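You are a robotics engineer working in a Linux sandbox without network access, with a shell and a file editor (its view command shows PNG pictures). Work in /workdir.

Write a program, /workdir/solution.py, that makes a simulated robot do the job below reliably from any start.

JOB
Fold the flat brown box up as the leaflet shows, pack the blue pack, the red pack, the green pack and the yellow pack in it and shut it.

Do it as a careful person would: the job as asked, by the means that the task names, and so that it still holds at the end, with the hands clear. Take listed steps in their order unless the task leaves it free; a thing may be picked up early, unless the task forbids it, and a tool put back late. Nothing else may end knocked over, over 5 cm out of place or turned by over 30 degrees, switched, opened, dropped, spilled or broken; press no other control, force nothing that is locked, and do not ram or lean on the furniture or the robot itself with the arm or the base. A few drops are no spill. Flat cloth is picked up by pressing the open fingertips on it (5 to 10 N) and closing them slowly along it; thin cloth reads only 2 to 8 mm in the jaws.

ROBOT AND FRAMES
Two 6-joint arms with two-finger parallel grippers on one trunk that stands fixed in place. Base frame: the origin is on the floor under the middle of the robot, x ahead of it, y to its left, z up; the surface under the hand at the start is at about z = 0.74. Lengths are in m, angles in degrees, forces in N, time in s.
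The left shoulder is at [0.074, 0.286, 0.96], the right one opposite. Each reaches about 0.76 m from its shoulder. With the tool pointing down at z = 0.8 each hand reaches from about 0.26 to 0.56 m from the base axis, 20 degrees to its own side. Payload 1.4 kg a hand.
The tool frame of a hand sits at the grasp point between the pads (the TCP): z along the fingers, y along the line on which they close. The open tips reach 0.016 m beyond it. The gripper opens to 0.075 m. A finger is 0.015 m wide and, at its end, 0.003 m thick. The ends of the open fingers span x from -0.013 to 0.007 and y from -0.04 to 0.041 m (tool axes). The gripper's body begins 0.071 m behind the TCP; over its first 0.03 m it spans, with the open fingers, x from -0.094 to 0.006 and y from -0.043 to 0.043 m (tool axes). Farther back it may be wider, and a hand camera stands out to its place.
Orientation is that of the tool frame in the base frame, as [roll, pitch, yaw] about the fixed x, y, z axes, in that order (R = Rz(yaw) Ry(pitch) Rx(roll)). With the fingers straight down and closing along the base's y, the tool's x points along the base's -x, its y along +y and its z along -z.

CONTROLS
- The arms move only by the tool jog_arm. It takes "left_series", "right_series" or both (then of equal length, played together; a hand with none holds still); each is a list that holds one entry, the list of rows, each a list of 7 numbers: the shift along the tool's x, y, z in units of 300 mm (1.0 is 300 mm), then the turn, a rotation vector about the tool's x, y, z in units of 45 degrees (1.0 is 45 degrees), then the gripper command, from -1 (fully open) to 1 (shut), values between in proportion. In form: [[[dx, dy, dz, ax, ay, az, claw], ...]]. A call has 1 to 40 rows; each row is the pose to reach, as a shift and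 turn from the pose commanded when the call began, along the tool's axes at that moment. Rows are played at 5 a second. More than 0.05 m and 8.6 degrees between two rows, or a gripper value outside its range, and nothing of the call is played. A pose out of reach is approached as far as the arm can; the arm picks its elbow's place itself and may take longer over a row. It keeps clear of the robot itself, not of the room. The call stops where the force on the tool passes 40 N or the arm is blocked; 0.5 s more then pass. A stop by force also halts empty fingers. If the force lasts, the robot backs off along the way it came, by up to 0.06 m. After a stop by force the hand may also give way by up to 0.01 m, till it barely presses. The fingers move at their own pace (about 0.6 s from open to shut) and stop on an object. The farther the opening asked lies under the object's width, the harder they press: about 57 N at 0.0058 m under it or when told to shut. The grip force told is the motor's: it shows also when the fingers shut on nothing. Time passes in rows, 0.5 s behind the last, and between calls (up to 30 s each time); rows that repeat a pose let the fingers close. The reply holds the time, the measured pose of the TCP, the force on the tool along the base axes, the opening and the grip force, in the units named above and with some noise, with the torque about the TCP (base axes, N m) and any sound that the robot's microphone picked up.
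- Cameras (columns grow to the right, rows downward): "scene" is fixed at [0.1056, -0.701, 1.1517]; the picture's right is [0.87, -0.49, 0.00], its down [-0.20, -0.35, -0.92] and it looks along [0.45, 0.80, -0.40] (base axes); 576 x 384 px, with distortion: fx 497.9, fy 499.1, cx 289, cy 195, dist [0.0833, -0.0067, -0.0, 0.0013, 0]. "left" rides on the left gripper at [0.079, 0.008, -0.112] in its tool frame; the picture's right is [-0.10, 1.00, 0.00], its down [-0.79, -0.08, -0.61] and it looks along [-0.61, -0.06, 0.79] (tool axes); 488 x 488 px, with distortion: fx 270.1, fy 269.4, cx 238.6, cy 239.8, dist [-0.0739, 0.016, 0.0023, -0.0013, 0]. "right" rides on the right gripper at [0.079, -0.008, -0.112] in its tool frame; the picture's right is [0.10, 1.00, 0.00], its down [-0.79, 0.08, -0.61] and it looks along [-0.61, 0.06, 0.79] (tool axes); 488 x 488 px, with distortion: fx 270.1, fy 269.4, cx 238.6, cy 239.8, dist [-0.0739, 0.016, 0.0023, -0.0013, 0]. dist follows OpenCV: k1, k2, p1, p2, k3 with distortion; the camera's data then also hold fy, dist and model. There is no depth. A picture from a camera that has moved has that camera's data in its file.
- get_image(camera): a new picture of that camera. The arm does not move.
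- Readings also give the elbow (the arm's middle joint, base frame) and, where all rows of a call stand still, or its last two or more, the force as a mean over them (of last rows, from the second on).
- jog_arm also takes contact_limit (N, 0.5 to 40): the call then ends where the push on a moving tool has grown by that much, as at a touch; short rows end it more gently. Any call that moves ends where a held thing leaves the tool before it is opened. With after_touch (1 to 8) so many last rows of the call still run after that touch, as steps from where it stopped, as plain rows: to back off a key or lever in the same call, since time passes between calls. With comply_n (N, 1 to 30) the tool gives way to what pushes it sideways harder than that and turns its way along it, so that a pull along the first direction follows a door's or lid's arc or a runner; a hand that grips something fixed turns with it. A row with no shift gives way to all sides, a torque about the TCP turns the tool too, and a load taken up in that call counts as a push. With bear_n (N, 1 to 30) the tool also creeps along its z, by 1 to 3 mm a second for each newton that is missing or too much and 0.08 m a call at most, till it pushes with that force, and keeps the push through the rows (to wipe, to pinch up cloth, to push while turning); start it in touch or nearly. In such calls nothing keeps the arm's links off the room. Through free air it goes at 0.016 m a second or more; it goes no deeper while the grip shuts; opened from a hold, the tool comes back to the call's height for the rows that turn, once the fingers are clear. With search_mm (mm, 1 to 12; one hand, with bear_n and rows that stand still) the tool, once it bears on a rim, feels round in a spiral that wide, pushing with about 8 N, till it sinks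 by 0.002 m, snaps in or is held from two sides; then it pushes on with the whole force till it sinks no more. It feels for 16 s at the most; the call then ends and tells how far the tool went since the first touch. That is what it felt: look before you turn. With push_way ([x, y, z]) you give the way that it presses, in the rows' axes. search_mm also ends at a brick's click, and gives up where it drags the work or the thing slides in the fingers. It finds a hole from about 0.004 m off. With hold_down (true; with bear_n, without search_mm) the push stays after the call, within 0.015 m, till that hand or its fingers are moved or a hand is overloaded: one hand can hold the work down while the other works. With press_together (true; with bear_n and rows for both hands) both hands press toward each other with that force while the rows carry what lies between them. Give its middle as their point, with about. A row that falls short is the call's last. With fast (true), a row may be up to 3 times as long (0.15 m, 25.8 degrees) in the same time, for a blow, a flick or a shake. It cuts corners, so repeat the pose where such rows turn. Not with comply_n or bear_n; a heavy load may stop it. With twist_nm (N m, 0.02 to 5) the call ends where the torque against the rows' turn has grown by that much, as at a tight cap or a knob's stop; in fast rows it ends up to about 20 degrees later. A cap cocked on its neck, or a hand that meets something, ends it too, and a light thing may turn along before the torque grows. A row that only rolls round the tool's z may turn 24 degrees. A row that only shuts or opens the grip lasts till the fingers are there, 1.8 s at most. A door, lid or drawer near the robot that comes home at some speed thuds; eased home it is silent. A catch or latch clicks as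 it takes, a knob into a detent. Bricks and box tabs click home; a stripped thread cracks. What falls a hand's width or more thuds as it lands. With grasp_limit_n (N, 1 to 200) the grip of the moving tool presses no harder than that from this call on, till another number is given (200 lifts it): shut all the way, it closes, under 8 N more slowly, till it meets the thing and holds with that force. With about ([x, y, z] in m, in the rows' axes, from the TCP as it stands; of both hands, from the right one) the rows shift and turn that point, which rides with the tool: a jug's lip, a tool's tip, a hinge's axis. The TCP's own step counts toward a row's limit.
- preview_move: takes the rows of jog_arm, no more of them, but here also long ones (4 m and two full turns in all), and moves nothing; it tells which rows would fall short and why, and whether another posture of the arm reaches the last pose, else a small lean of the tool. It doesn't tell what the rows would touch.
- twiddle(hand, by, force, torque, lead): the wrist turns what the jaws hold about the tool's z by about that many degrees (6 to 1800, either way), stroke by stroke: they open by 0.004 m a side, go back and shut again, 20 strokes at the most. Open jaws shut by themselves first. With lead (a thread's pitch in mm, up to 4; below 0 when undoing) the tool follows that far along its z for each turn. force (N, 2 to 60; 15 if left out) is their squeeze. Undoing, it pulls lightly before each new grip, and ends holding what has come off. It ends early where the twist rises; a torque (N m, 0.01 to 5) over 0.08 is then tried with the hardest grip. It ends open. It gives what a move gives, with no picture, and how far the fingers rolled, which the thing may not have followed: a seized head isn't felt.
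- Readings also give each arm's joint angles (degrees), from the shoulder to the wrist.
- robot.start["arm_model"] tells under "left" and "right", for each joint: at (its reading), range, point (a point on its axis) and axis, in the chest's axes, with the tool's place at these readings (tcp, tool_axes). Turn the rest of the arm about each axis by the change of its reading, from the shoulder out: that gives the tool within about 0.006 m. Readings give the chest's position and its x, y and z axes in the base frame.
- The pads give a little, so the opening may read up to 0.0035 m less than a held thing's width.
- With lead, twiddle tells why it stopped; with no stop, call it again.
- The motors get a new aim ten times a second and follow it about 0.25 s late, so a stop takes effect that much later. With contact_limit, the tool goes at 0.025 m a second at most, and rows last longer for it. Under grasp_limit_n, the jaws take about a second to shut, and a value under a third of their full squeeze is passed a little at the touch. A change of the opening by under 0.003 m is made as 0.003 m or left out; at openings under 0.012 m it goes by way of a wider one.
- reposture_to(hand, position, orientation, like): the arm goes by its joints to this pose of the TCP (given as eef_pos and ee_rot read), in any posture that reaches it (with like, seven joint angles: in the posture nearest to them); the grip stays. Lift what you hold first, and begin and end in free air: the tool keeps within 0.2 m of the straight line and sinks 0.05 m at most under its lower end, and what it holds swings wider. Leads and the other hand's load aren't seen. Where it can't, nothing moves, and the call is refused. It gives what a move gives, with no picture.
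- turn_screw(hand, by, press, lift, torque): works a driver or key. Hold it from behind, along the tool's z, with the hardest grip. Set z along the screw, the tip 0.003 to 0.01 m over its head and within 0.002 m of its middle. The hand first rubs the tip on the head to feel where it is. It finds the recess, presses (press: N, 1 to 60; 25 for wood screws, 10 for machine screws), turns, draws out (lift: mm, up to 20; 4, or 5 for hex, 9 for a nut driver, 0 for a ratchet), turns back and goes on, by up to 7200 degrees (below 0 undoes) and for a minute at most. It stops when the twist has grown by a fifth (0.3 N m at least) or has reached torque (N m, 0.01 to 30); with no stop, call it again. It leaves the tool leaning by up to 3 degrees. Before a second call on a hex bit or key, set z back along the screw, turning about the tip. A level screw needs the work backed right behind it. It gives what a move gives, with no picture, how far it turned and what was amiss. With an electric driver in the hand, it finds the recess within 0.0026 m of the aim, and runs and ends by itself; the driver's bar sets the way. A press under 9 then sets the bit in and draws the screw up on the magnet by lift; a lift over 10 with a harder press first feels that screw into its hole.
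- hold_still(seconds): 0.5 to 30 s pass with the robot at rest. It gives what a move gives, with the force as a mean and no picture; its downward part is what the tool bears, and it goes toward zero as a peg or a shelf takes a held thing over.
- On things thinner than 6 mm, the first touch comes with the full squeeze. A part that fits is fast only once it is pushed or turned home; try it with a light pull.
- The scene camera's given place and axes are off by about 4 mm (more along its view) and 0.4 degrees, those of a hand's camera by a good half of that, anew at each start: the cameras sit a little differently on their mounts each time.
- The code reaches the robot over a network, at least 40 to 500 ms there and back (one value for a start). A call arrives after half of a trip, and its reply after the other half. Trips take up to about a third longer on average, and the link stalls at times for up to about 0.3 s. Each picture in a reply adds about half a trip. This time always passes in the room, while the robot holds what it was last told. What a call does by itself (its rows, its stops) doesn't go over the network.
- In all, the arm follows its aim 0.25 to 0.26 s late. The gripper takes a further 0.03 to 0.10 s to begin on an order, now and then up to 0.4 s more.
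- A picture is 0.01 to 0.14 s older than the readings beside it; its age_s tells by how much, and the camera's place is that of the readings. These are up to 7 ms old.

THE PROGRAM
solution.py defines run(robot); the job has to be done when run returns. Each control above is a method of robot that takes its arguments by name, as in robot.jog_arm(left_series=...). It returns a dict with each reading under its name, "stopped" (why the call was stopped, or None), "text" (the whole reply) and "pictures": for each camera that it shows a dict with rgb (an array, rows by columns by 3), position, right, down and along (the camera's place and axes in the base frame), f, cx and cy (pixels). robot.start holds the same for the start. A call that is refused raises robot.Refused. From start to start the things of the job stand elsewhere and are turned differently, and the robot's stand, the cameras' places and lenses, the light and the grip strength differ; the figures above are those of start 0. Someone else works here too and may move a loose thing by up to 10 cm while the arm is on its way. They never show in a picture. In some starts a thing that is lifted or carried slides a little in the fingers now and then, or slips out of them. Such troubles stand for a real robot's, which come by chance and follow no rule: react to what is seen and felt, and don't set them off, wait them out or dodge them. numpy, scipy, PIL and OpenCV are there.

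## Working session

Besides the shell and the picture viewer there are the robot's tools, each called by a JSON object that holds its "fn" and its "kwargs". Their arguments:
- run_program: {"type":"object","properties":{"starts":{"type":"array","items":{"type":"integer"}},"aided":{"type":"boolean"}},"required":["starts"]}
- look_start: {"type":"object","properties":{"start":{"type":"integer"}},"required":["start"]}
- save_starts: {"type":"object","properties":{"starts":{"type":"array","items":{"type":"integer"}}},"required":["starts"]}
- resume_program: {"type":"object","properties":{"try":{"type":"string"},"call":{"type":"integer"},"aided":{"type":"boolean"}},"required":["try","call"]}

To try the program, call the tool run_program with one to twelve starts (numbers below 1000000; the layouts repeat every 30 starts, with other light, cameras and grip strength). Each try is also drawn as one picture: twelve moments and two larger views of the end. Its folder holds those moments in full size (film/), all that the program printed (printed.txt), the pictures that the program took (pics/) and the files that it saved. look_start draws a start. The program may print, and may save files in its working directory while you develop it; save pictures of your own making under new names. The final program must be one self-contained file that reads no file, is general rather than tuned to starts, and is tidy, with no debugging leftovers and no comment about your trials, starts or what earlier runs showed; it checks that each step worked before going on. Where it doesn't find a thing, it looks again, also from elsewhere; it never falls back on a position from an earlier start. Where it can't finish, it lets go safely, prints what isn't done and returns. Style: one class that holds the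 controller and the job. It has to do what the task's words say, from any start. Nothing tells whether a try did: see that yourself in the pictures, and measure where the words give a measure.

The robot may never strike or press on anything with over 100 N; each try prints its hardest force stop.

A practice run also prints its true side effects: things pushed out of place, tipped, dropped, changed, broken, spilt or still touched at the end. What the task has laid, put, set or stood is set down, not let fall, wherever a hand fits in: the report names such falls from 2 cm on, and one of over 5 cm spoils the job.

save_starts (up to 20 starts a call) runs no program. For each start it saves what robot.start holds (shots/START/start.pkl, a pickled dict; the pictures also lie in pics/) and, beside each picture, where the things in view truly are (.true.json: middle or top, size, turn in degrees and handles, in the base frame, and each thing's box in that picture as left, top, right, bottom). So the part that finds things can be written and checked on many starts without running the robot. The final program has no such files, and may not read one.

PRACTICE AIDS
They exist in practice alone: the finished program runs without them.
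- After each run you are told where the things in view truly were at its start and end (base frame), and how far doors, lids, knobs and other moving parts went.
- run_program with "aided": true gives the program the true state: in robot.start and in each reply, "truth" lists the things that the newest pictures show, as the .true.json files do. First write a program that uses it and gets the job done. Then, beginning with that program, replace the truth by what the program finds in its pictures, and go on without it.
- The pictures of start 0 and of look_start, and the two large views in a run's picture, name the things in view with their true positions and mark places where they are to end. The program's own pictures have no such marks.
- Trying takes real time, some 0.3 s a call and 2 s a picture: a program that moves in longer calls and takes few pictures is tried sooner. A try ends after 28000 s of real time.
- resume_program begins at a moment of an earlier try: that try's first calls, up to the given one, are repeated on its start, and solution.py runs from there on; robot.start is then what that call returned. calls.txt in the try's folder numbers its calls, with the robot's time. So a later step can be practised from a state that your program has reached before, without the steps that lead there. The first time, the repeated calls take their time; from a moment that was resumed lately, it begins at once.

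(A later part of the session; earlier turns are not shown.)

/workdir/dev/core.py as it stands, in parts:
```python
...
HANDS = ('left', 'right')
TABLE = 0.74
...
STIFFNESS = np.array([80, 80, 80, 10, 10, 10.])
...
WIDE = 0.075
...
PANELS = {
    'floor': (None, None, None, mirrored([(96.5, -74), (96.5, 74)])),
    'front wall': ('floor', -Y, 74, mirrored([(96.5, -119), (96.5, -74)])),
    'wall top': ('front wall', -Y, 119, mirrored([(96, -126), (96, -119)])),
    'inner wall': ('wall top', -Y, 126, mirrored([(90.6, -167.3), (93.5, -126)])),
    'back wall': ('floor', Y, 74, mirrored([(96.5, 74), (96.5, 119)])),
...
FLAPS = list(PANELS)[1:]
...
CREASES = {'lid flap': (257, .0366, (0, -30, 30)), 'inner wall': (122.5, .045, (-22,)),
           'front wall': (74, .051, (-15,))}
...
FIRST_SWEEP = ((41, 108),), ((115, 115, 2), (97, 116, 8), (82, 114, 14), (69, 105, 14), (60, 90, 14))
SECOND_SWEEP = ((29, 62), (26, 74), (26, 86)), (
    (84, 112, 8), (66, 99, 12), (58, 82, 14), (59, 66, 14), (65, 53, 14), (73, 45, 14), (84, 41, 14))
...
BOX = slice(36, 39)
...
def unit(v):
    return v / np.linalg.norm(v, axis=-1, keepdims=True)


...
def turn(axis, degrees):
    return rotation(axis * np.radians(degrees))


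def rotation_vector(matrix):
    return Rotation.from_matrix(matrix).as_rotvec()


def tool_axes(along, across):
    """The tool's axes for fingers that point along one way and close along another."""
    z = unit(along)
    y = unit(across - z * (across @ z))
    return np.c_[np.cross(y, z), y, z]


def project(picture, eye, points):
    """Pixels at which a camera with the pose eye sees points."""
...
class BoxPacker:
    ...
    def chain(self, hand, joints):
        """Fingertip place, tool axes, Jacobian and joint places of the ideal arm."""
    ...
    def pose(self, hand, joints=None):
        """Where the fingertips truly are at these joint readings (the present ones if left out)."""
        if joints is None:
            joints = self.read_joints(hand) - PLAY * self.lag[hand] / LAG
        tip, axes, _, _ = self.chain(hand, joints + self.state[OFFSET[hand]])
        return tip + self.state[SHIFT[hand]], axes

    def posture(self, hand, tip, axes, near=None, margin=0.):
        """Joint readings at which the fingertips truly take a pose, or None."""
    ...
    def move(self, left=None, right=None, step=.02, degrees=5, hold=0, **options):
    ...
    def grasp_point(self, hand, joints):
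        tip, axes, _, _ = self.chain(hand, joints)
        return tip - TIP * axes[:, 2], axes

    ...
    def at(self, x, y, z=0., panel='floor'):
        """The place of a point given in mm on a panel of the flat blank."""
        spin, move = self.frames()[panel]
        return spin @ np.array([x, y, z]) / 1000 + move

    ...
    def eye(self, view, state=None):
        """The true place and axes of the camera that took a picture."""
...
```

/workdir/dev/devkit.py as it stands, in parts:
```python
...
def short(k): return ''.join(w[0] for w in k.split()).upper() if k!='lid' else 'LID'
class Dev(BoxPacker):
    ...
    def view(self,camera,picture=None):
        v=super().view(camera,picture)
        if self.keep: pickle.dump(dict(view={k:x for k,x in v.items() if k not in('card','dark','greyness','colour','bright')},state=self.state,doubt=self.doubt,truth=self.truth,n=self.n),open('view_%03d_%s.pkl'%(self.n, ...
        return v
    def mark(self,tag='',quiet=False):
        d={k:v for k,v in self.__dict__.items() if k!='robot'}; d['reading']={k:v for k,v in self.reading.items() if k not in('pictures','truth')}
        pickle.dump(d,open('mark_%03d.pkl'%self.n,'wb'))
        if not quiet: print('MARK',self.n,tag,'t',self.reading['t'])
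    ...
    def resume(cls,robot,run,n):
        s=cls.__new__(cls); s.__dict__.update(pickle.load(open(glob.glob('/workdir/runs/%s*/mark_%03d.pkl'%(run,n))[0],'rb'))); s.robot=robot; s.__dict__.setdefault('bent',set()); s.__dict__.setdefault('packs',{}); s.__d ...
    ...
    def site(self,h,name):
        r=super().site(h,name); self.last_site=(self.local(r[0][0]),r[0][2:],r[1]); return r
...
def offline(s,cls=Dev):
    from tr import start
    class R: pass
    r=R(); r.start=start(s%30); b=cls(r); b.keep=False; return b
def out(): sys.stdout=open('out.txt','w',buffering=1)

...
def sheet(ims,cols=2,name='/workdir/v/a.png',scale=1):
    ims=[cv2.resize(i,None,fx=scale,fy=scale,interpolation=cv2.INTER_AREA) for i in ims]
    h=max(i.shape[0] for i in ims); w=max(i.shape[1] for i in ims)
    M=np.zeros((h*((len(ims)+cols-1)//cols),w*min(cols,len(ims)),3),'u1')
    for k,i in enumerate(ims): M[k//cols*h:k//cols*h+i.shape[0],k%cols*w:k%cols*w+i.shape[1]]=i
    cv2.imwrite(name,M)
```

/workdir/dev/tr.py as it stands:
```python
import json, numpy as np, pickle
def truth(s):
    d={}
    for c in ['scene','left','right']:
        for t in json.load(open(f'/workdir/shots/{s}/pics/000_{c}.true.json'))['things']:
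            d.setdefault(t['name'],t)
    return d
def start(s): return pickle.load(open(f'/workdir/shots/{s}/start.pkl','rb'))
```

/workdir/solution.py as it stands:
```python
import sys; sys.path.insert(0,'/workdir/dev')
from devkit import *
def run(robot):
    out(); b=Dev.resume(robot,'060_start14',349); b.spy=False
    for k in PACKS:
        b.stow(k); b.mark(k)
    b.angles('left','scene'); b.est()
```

```bash
cd /workdir && sed -n '/def roll/,/def find_box/p' dev/core_041.py; ./o 041 | cut -c1-170 | head -40; ./o 040 | cut -c1-150 | sed -n '1,14p'; cat runs/040*/solution.py
```

```text
    def roll(self, hand):
        """Push the front wall upright, the inner wall down behind it, and squeeze the two together."""
        def waypoint(out, up, tilt, width, opening=None, push=0., press=0.):
            outward = self.way(-Y)
            across = cos(tilt) * outward - sin(tilt) * Z
            axes = turn(across, lean) @ tool_axes(-sin(tilt) * outward - cos(tilt) * Z, flip * across)
            return (self.at(0, -74 - out, up) - across * width / 2, axes,
                    width if opening is None else opening, -push * outward - press * Z)

        for lean, flip in [(lean * sign, flip) for lean in (0, 10, 20, 30, 38) for sign in (1, -1) for flip in (1, -1)]:
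            if all(self.posture(hand, *waypoint(*way)[:2], margin=.1) is not None
                   for way in ((40, 75, 30, WIDE), (0, 41, 30, WIDE), (0, 12, 0, .01))):
                break
        print('lean', lean, flip)
        self.swing(hand, *waypoint(40, 75, 30, WIDE)[:3], hold=2)
        self.measure([self.view(hand)], ['front wall'])
        self.note(hand, 'measured')
        out = 51 * cos(self.fold('front wall')) + 8
        self.move(**{hand: [waypoint(out, 70, 30, WIDE), waypoint(out, 38 * sin(self.fold('front wall')), 30, WIDE)]},
                  step=.012)
        self.note(hand, 'down')
        self.move(**{hand: [waypoint(40 * cos(angle) + 1.5, 40 * sin(angle), 30, WIDE, push=push)
                            for angle, push in ((60, 1), (75, 2.5), (90, 4.5))]}, step=.006, hold=2)
        self.note(hand, 'upright')
        for *way, press in ((41, 30, .04, 0), (34, 24, .036, 7), (24, 16, .032, 11), (15, 10, .027, 14), (9, 5, .02, 16), (7, 0, .014, 16)):
            self.move(**{hand: waypoint(1.5, *way, push=2, press=press)}, step=.005, degrees=3, hold=2, grasp_limit_n=50)
            self.note(hand, 'roll')
        self.move(**{hand: waypoint(1.5, 7, 0, .01, 0, press=8)}, hold=7)
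        self.note(hand, 'squeezed')
        self.move(**{hand: [waypoint(1.5, 12, 0, .01, .04)] * 3 + [waypoint(1.5, 75, 10, .01, .04), (None, None, WIDE)]})

    def find_box(self):
#### /workdir/runs/041_start14
pin 245 l tip [-0.5 40.5  1.6] err [-0.5  0.5 -1.4] rot [-0.1 -0.1  0.3] F [-3.  2. 15.] w 3.4 N 0.1
lean 20 -1
    247 true ([0.407, 0.194, 0.741], -1.0, 0) LBE 81 IW 82 WT 10 LFE 82 FW 45 LS 84 RFE 77 RS 80 RBE 78
    est [0.99] [0.4043 0.1924] -0.6 FW 48 WT 8 IW 91 LS 84 LFE 82 LBE 80 RS 80 RFE 78 RBE 78
down 248 r tip [  0.3 -89.1  44.4] err [0. 0. 0.] rot [0. 0. 0.] F [0. 1. 1.] w 75.0 N 0.0
    249 true ([0.407, 0.194, 0.741], -1.0, 0) LBE 81 IW 82 WT 10 LFE 82 FW 45 LS 84 RS 80 RBE 78
upright 250 r tip [  1.4 -39.3  63.9] err [1.4 3.8 5.1] rot [ 1.1 -0.7  0.2] F [-2. -5.  0.] w 75.0 N 0.1
    251 true ([0.407, 0.194, 0.741], -1.0, 0) LBE 81 IW 82 WT 10 LFE 92 FW 91 LS 82 RS 80 RBE 78
roll 252 r tip [  0.5 -56.6  50.4] err [ 0.5  1.6 -0.6] rot [0.1 0.1 0.4] F [ 1. -1.  1.] w 40.1 N 1.1
    253 true ([0.407, 0.194, 0.741], -1.0, 0) LBE 81 IW 82 WT 10 LFE 89 FW 86 LS 81 RS 80 RBE 78
roll 254 r tip [  0.9 -59.3  33.3] err [ 0.9 -0.2 -8. ] rot [-0.4 -0.  -0. ] F [-1. -2.  4.] w 36.3 N 0.6
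    255 true ([0.407, 0.194, 0.741], -1.0, 0) LBE 81 IW 105 WT 11 LFE 89 FW 87 LS 82 RS 82 RBE 78
roll 256 r tip [  0.3 -60.   23.4] err [ 0.3  0.1 -5. ] rot [0.7 0.3 0.3] F [-1. -3.  9.] w 31.2 N 2.5
    257 true ([0.407, 0.194, 0.741], -1.0, 0) LBE 81 IW 117 WT 18 LFE 90 FW 90 LS 84 RS 84 RBE 78
  call 258 stopped in row 4 (right hand): the held thing left the tool; the commanded pose is now the measured one ['stopped in row 4 (right hand): the held thing left th
roll 259 r tip [ -2.7 -61.    2.8] err [ -2.7   1.2 -14.6] rot [-0.   0.7  0.3] F [3. 2. 9.] w 27.4 N 1.8
    260 true ([0.407, 0.194, 0.741], -1.0, 0) LBE 81 IW 125 WT 27 LFE 90 FW 90 LS 86 RS 86 RBE 78
  call 261 stopped in row 4 (right hand): the held thing left the tool; the commanded pose is now the measured one ['stopped in row 4 (right hand): the held thing left th
roll 262 r tip [ -2.5 -64.8   0.7] err [-2.5  0.7 -9.2] rot [0.7 0.7 0.4] F [-0. -5. 13.] w 18.2 N 40.9
    263 true ([0.407, 0.194, 0.742], 0.0, 0) LBE 81 IW 124 WT 42 LFE 90 FW 90 LS 87 RS 87 RBE 78
roll 264 r tip [ -2.6 -64.9   1.6] err [-2.6  3.6 -5.4] rot [2.1 2.  0.2] F [-2. -6. 15.] w 18.4 N 32.0
    265 true ([0.407, 0.194, 0.741], 0.0, 0) LBE 81 IW 123 WT 42 LFE 90 FW 90 LS 87 RS 87 RBE 78
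squeezed 266 r tip [ -3.1 -69.    2.7] err [-3.1  1.5 -4.3] rot [1.1 1.3 0.6] F [1. 3. 7.] w 8.7 N 45.9
    267 true ([0.407, 0.194, 0.742], -1.0, 0) LBE 81 IW 122 WT 57 LFE 90 FW 91 LS 88 RS 88 RBE 78
    269 true ([0.398, 0.167, 0.753], 0.0, 8) LID 2 LBE 81 BW 5 IW 90 WT 23 LFE 84 FW 60 LS 84 RS 84 RBE 78
    271 true ([0.398, 0.171, 0.742], 0.0, 0) LBE 81 IW 89 WT 23 LFE 82 FW 52 LS 84 RFE 82 RS 83 RBE 78
MARK 271 rolled t 490.9
#### /workdir/runs/040_start14
gripped 152 l tip [92.9 -0.  19.2] err [0. 0. 0.] rot [0. 0. 0.] F [-0.  0.  1.] w 5.1 N 0.5
    153 true ([0.39, 0.269, 0.741], -2.0, 0) LBE 81 LFE 82 RS 83 RBE 79
slid 154 l tip [96.   0.6 19.8] err [0. 0. 0.] rot [0. 0. 0.] F [-2.  0.  0.] w 2.3 N 31.8
    155 true ([0.397, 0.266, 0.742], -1.0, 0) LBE 81 LFE 82 RS 90 RBE 79
    158 true ([0.397, 0.266, 0.742], -1.0, 0) LBE 81 LFE 82 LS 71 RS 82 RBE 79
    est [0.93 0.99] [0.3958 0.266 ] -0.7 LS 72 LFE 82 LBE 81 RS 82 RBE 77
swept 161 l tip [  44.9 -102.7   -0.4] err [-5.6 -3.7 -5.4] rot [-0.9  1.1  0.2] F [-3.  1. 21.] w 26.4 N 0.2
    162 true ([0.398, 0.266, 0.742], -1.0, 0) LBE 81 LFE 82 LS 71 RFE 74 RS 82 RBE 79
    165 true ([0.397, 0.267, 0.742], -1.0, 0) LBE 81 LFE 82 LS 71 RFE 39 RS 78 RBE 79
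    est [0.96 0.99] [0.3965 0.2655] -0.7 LS 68 LFE 84 LBE 81 RS 79 RFE 41 RBE 77
swept 168 l tip [ 44.3 -55.4   0.5] err [-6.7 -1.9 -5. ] rot [-0.2  1.2 -0.2] F [-2.  1. 22.] w 47.5 N 0.0
    169 true ([0.398, 0.266, 0.742], -1.0, 0) LBE 81 LFE 82 LS 71 RFE 139 RS 73 RBE 79
    172 true ([0.398, 0.266, 0.742], -1.0, 0) LBE 81 LFE 82 LS 71 RFE 77 RS 72 RBE 79
import sys; sys.path.insert(0,'/workdir/dev')
from devkit import *
def run(robot):
    out(); b=Dev.resume(robot,'039_start14',149)
    b.fold_ear('left','right front ear')
    for side in ('left side','right side'): b.square('left',side)
    b.mark('ears')
    print('== IW'); b.crease('left','inner wall',88); print(b.last_site)
    print('== FW'); b.crease('left','front wall',42); print(b.last_site)
    b.bring(.19); b.mark('before roll')
    b.pin('left',40,b.way(Y)); b.show('left','pin')
    b.roll('right'); b.angles('right')
    b.withdraw('left'); b.angles('left')
```

```bash
cd /workdir && cat > dev/p9.py <<'E'
import sys; sys.path.insert(0,'/workdir/dev')
from devkit import *
from tr import *
ims=[]; c=.003
xs=np.arange(.95,.05,-c); ys=np.arange(.85,-.55,-c)
G=np.stack([*np.meshgrid(xs,ys,indexing='ij'),np.full((len(xs),len(ys)),TABLE)],-1)
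for s in eval(sys.argv[1]):
    b=offline(s); v=b.view('scene',b.robot.start['pictures']['scene']); e=b.eye(v)
    px=project(v,e,G).astype('f4'); im=cv2.remap(v['rgb'][...,::-1].copy(),px[...,0],px[...,1],cv2.INTER_LINEAR)
    im[((G-e[0])@e[1][:,2])<.1]=0
    for x in (.2,.3,.4,.5,.6,.7):
        r=int((.95-x)/c); im[r,::4]=(0,255,255); cv2.putText(im,'%.1f'%x,(0,r),0,.35,(0,255,255))
    for y in (-.4,-.2,0,.2,.4,.6):
        q=int((.85-y)/c); im[::4,q]=(255,255,0); cv2.putText(im,'%.1f'%y,(q,295),0,.35,(255,255,0))
    cv2.putText(im,str(s),(430,20),0,.6,(0,0,255),2); ims.append(im)
sheet(ims,4)
E
python3 dev/p9.py 'range(16)'
```

```text
(no output)
```

View /workdir/v/a.png

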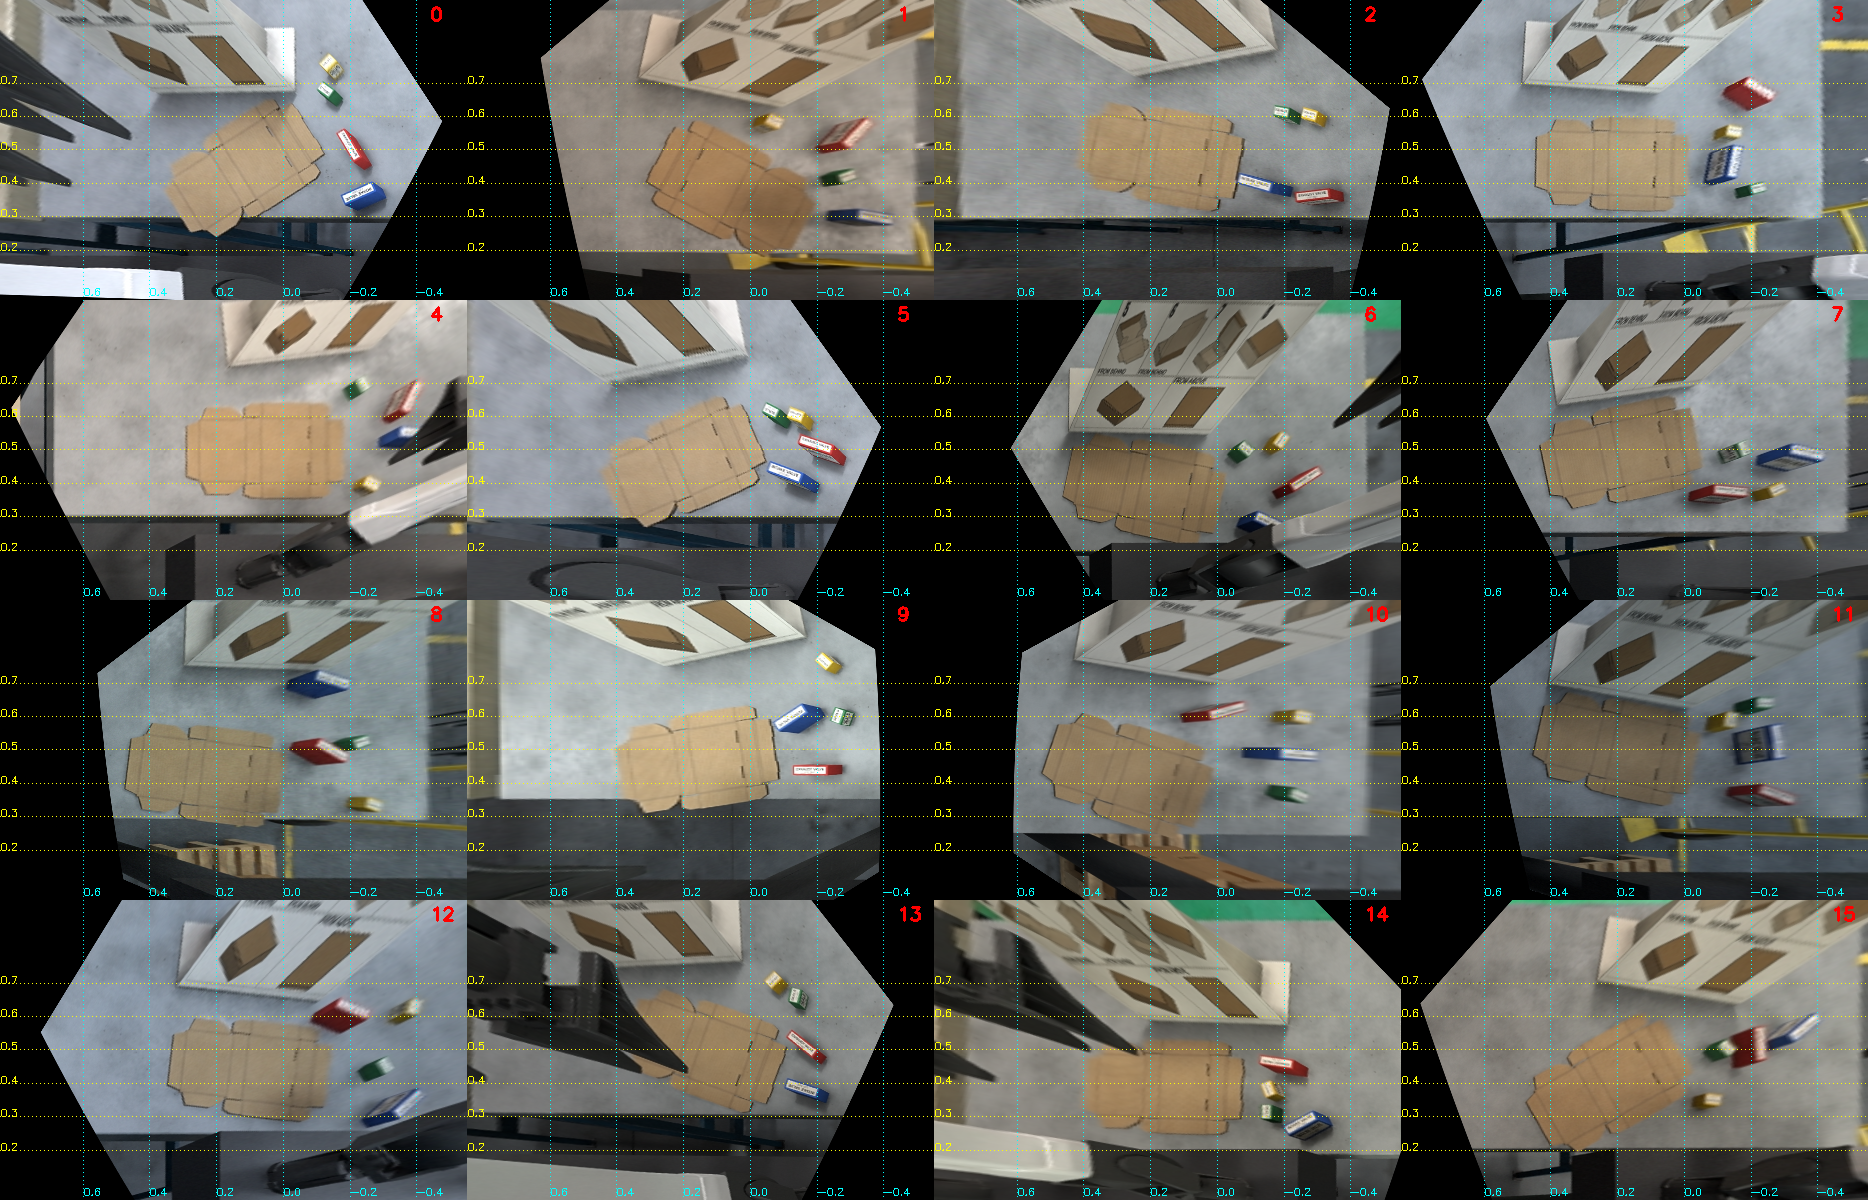

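```bash
cd /workdir && cat > solution.py <<'E'
import sys; sys.path.insert(0,'/workdir/dev')
from devkit import *
def ok(b,h,tip,axes,load):
    j=b.posture(h,tip,axes)
    if j is None: return 'n'
    j=j+b.chain(h,j)[2].T@np.r_[load,0,0,0]/STIFFNESS
    s,A=b.grasp_point(h,b.sent[h]); p,T=b.grasp_point(h,j)
    row=np.r_[(p-s)@A/.3,rotation_vector(A.T@T)/(np.pi/4),.5].tolist()
    t=b.robot.preview_move(**{h+'_series':[[row]]})['text']
    return 'X' if 'other arm' in t else 's' if 'short' in t and 'no row' not in t else '.'
def run(robot):
    out(); b=Dev.resume(robot,'047_start14',230)
    print(b.pose('right'))
    for f in (None,14):
        if f: b.move(right=(None,None,0,-f*Z),hold=2)
        for psi in (-40,-20,0,20,40,60,90,180):
            for lean in (0,8):
                ax=turn(X,-lean)@turn(Z,psi)@tool_axes(-Z,X)
                print(f,psi,lean,''.join(ok(b,'left',b.at(x,-72,51),ax,23*(.06*X-Z)) for x in range(90,20,-10)))
E
```

```text
(no output)
```

{"fn": "resume_program", "kwargs": {"try": "047_start14", "call": 230}}

```text
start 14: the program ran to its end; ended at 436 s after 225 calls; force stops 0; side effects: kit box front is still touched; kit box inner is still touched; picture: runs/064_start14/film.png
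truly, at the start (base frame, m): flat brown box middle [0.405, 0.094, 0.741], turned -2.0 degrees; blue pack middle [0.277, -0.298, 0.755], turned -61.0 degrees; flat brown box inside top [0.405, 0.095, 0.743], turned -2.0 degrees; red pack middle [0.456, -0.223, 0.754], turned 81.0 degrees; green pack middle [0.317, -0.181, 0.75], turned 179.0 degrees; yellow pack middle [0.385, -0.183, 0.749], turned 22.0 degrees; flat brown box left side middle [0.285, 0.097, 0.741], turned to 0.0 degrees (shut 90.0, open 0.0); flat brown box left front ear middle [0.282, -0.002, 0.741], turned to -0.0 degrees (shut 90.0, open 0.0); flat brown box left back ear middle [0.289, 0.194, 0.741], turned to 0.0 degrees (shut 90.0, open 0.0); flat brown box front wall middle [0.402, -0.003, 0.741], turned to -0.0 degrees (shut 90.0, open 0.0); flat brown box wall top middle [0.401, -0.029, 0.741], turned to -0.0 degrees (shut 90.0, open 0.0); flat brown box inner wall middle [0.4, -0.054, 0.741], turned to 0.0 degrees (shut 90.0, open 0.0); flat brown box back wall middle [0.408, 0.19, 0.741], turned to -0.0 degrees (shut 90.0, open 0.0); flat brown box left lid wing middle [0.302, 0.288, 0.741], turned to 0.0 degrees (shut 90.0, open 0.0); flat brown box right side middle [0.524, 0.09, 0.741], turned to 0.0 degrees (shut 90.0, open 0.0); flat brown box right front ear middle [0.52, -0.009, 0.741], turned to -0.0 degrees (shut 90.0, open 0.0)
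truly, at the end (base frame, m): flat brown box middle [0.407, 0.19, 0.742], turned -1.0 degrees; blue pack middle [0.277, -0.298, 0.755], turned -61.0 degrees; flat brown box inside top [0.407, 0.192, 0.743], turned -1.0 degrees; red pack middle [0.456, -0.223, 0.754], turned 81.0 degrees; green pack middle [0.317, -0.181, 0.75], turned 179.0 degrees; yellow pack middle [0.385, -0.183, 0.749], turned 22.0 degrees; flat brown box left front ear middle [0.337, 0.12, 0.765], turned to 90.0 degrees (shut 90.0, open 0.0); flat brown box wall top middle [0.406, 0.119, 0.788], turned to 57.5 degrees (shut 90.0, open 0.0); flat brown box inner wall middle [0.406, 0.122, 0.768], turned to 121.7 degrees (shut 90.0, open 0.0); flat brown box front wall middle [0.405, 0.116, 0.764], turned to 90.6 degrees (shut 90.0, open 0.0); flat brown box right front ear middle [0.474, 0.118, 0.765], turned to 90.0 degrees (shut 90.0, open 0.0); flat brown box left side middle [0.309, 0.191, 0.765], turned to 87.8 degrees (shut 90.0, open 0.0); flat brown box right side middle [0.504, 0.189, 0.765], turned to 87.8 degrees (shut 90.0, open 0.0); flat brown box left back ear middle [0.335, 0.269, 0.766], turned to 74.2 degrees (shut 90.0, open 0.0); flat brown box right back ear middle [0.48, 0.265, 0.766], turned to 78.7 degrees (shut 90.0, open 0.0); flat brown box back wall middle [0.408, 0.287, 0.742], turned to -0.5 degrees (shut 90.0, open 0.0)
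truly, parts that move: flat brown box left side turns from 90 (shut) to 0 (open) degrees: 0 at the start, 0 to 87.8 on the way, 87.8 at the end; flat brown box left front ear turns from 90 (shut) to 0 (open) degrees: -0 at the start, -0 to 90 on the way, 90 at the end; flat brown box left back ear turns from 90 (shut) to 0 (open) degrees: 0 at the start, 0 to 74.2 on the way, 74.2 at the end; flat brown box front wall turns from 90 (shut) to 0 (open) degrees: -0 at the start, -0 to 90.7 on the way, 90.6 at the end; flat brown box wall top turns from 90 (shut) to 0 (open) degrees: -0 at the start, -0 to 57.5 on the way, 57.5 at the end; flat brown box inner wall turns from 90 (shut) to 0 (open) degrees: 0 at the start, 0 to 122.3 on the way, 121.7 at the end; flat brown box back wall turns from 90 (shut) to 0 (open) degrees: -0 at the start, -0.6 to -0 on the way, -0.5 at the end; flat brown box left lid wing turns from 90 (shut) to 0 (open) degrees: 0 at the start, 0 to 0 on the way, 0 at the end
```

```bash
cd /workdir && ./o
```

```text
#### /workdir/runs/064_start14
(array([0.3469, 0.1195, 0.7682]), array([[-0.897 ,  0.0124,  0.4418],
       [ 0.0097,  0.9999, -0.0083],
       [-0.4419, -0.0031, -0.8971]]))
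None -40 0 ......X
None -40 8 ......X
None -20 0 .......
None -20 8 .......
None 0 0 .......
None 0 8 .......
None 20 0 X......
None 20 8 .......
None 40 0 X......
None 40 8 .......
None 60 0 X....XX
None 60 8 .....XX
None 90 0 ....XXX
None 90 8 ...XXXX
None 180 0 sssssss
None 180 8 sssssss
14 -40 0 .......
14 -40 8 .....XX
14 -20 0 .......
14 -20 8 .......
14 0 0 .......
14 0 8 .......
14 20 0 .......
14 20 8 .......
14 40 0 .....XX
14 40 8 .......
14 60 0 ...XXXX
14 60 8 ....XXX
14 90 0 ...XXXX
14 90 8 ..XXXXX
14 180 0 sssssss
14 180 8 sssssss
```

```bash
cd /workdir && cat > dev/p10.py <<'E'
import sys; sys.path.insert(0,'/workdir/dev')
from devkit import *
b=offline(14); b.near,b.far=HANDS
def feas(name,anchors,path):
    end, outward = PANELS[name][1], PANELS[PANELS[name][0]][1]
    sense = -np.cross(outward, end)[2]
    def waypoint(point):
        span = b.at(*(outward * point[0] + end * point[1] + Z * 4.2)) - stand
        width, across = min(np.linalg.norm(span), WIDE), unit(unit(span) + Z * .055)
        return stand + across * width / 2,turn(across * sense, point[2]) @ tool_axes(np.cross(across, np.cross(across, Z)), across * sense)
    r=''
    for a in anchors:
        stand = b.at(*(outward * a[0] + end * a[1] + Z * 4.2))
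        m=[max([0]+[k for k in (.05,.1,.2) if b.posture('left',*waypoint(p),margin=k) is not None]) for p in path]
        r+={0:'-',.05:'1',.1:'2',.2:'3'}[min(m)]
    return r
for x in (.376,.40,.43):
    for y in (.19,.22,.26,.30,.34,.38):
        b.state[BOX]=x,y,0
        def st(n):
            try: s,t=b.site('left',n); return '%d/%d'%(t,s[3])
            except Trouble: return '--'
        print(x,y,' '.join('%s %s %s'%(short(n),feas(n,*FIRST_SWEEP),feas(n,*SECOND_SWEEP)) for n in FLAPS if 'ear' in n),'|',' '.join(short(n)+' '+st(n) for n in CREASES if n!='front wall'))
E
python3 dev/p10.py
```

```text
0.376 0.19 LFE 3 333 LBE - 3-- RFE 2 333 RBE 3 --3 | LF 36/0 IW 36/0 LS 36/0 LLW 36/0 RS 36/0 RLW 36/0
0.376 0.22 LFE 3 333 LBE 2 32- RFE 3 333 RBE 3 -23 | LF 36/0 IW 36/0 LS 36/0 LLW 36/0 RS 36/0 RLW 36/0
0.376 0.26 LFE 3 333 LBE 3 332 RFE 3 333 RBE 3 -33 | LF 36/0 IW 36/0 LS 36/0 LLW 36/0 RS 36/0 RLW 36/0
0.376 0.3 LFE 3 333 LBE 3 333 RFE 3 233 RBE 3 233 | LF 36/0 IW 36/0 LS 36/0 LLW 36/0 RS 36/0 RLW 36/0
0.376 0.34 LFE 3 332 LBE 3 333 RFE 3 -33 RBE 3 333 | LF 36/0 IW 36/0 LS 36/0 LLW 36/0 RS 36/0 RLW 36/0
0.376 0.38 LFE 2 32- LBE 3 333 RFE 3 -23 RBE 3 333 | LF 36/0 IW 36/0 LS 36/0 LLW 36/0 RS 36/0 RLW 36/10
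0.4 0.19 LFE 3 333 LBE - 3-- RFE - 332 RBE 3 --2 | LF 36/0 IW 36/0 LS 36/0 LLW 36/0 RS 36/0 RLW 36/0
0.4 0.22 LFE 3 333 LBE 1 32- RFE 2 333 RBE 3 -13 | LF 36/0 IW 36/0 LS 36/0 LLW 36/0 RS 36/0 RLW 36/0
0.4 0.26 LFE 3 333 LBE 3 332 RFE 3 233 RBE 3 -23 | LF 36/0 IW 36/0 LS 36/0 LLW 36/0 RS 36/0 RLW 36/0
0.4 0.3 LFE 3 333 LBE 3 333 RFE 3 133 RBE 3 133 | LF 36/0 IW 36/0 LS 36/0 LLW 36/0 RS 36/0 RLW 36/0
0.4 0.34 LFE 3 332 LBE 3 333 RFE 3 -33 RBE 3 233 | LF 36/0 IW 36/0 LS 36/0 LLW 36/0 RS 36/0 RLW 36/10
0.4 0.38 LFE 1 32- LBE 3 333 RFE 3 -13 RBE 2 333 | LF 36/0 IW 36/0 LS 36/0 LLW 36/-10 RS 36/0 RLW 36/20
0.43 0.19 LFE 3 333 LBE - 3-- RFE - 3-- RBE 3 --2 | LF 36/0 IW 36/0 LS 36/0 LLW 36/0 RS 36/0 RLW 36/0
0.43 0.22 LFE 3 333 LBE - 32- RFE - 331 RBE 3 -13 | LF 36/0 IW 36/0 LS 36/0 LLW 36/0 RS 36/0 RLW 36/0
0.43 0.26 LFE 3 333 LBE 2 332 RFE 1 233 RBE 3 -23 | LF 36/0 IW 36/0 LS 36/0 LLW 36/0 RS 36/0 RLW 36/0
0.43 0.3 LFE 3 333 LBE 3 333 RFE 3 133 RBE 3 133 | LF 36/0 IW 36/0 LS 36/0 LLW 36/-10 RS 36/0 RLW 36/0
0.43 0.34 LFE 2 332 LBE 3 333 RFE 3 -23 RBE 1 233 | LF 36/0 IW 36/0 LS 36/0 LLW 36/-10 RS 36/0 RLW 36/10
0.43 0.38 LFE - 32- LBE 3 333 RFE 3 -13 RBE - 331 | LF 36/-10 IW 36/0 LS 36/0 LLW 36/-20 RS 36/0 RLW 36/20
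```

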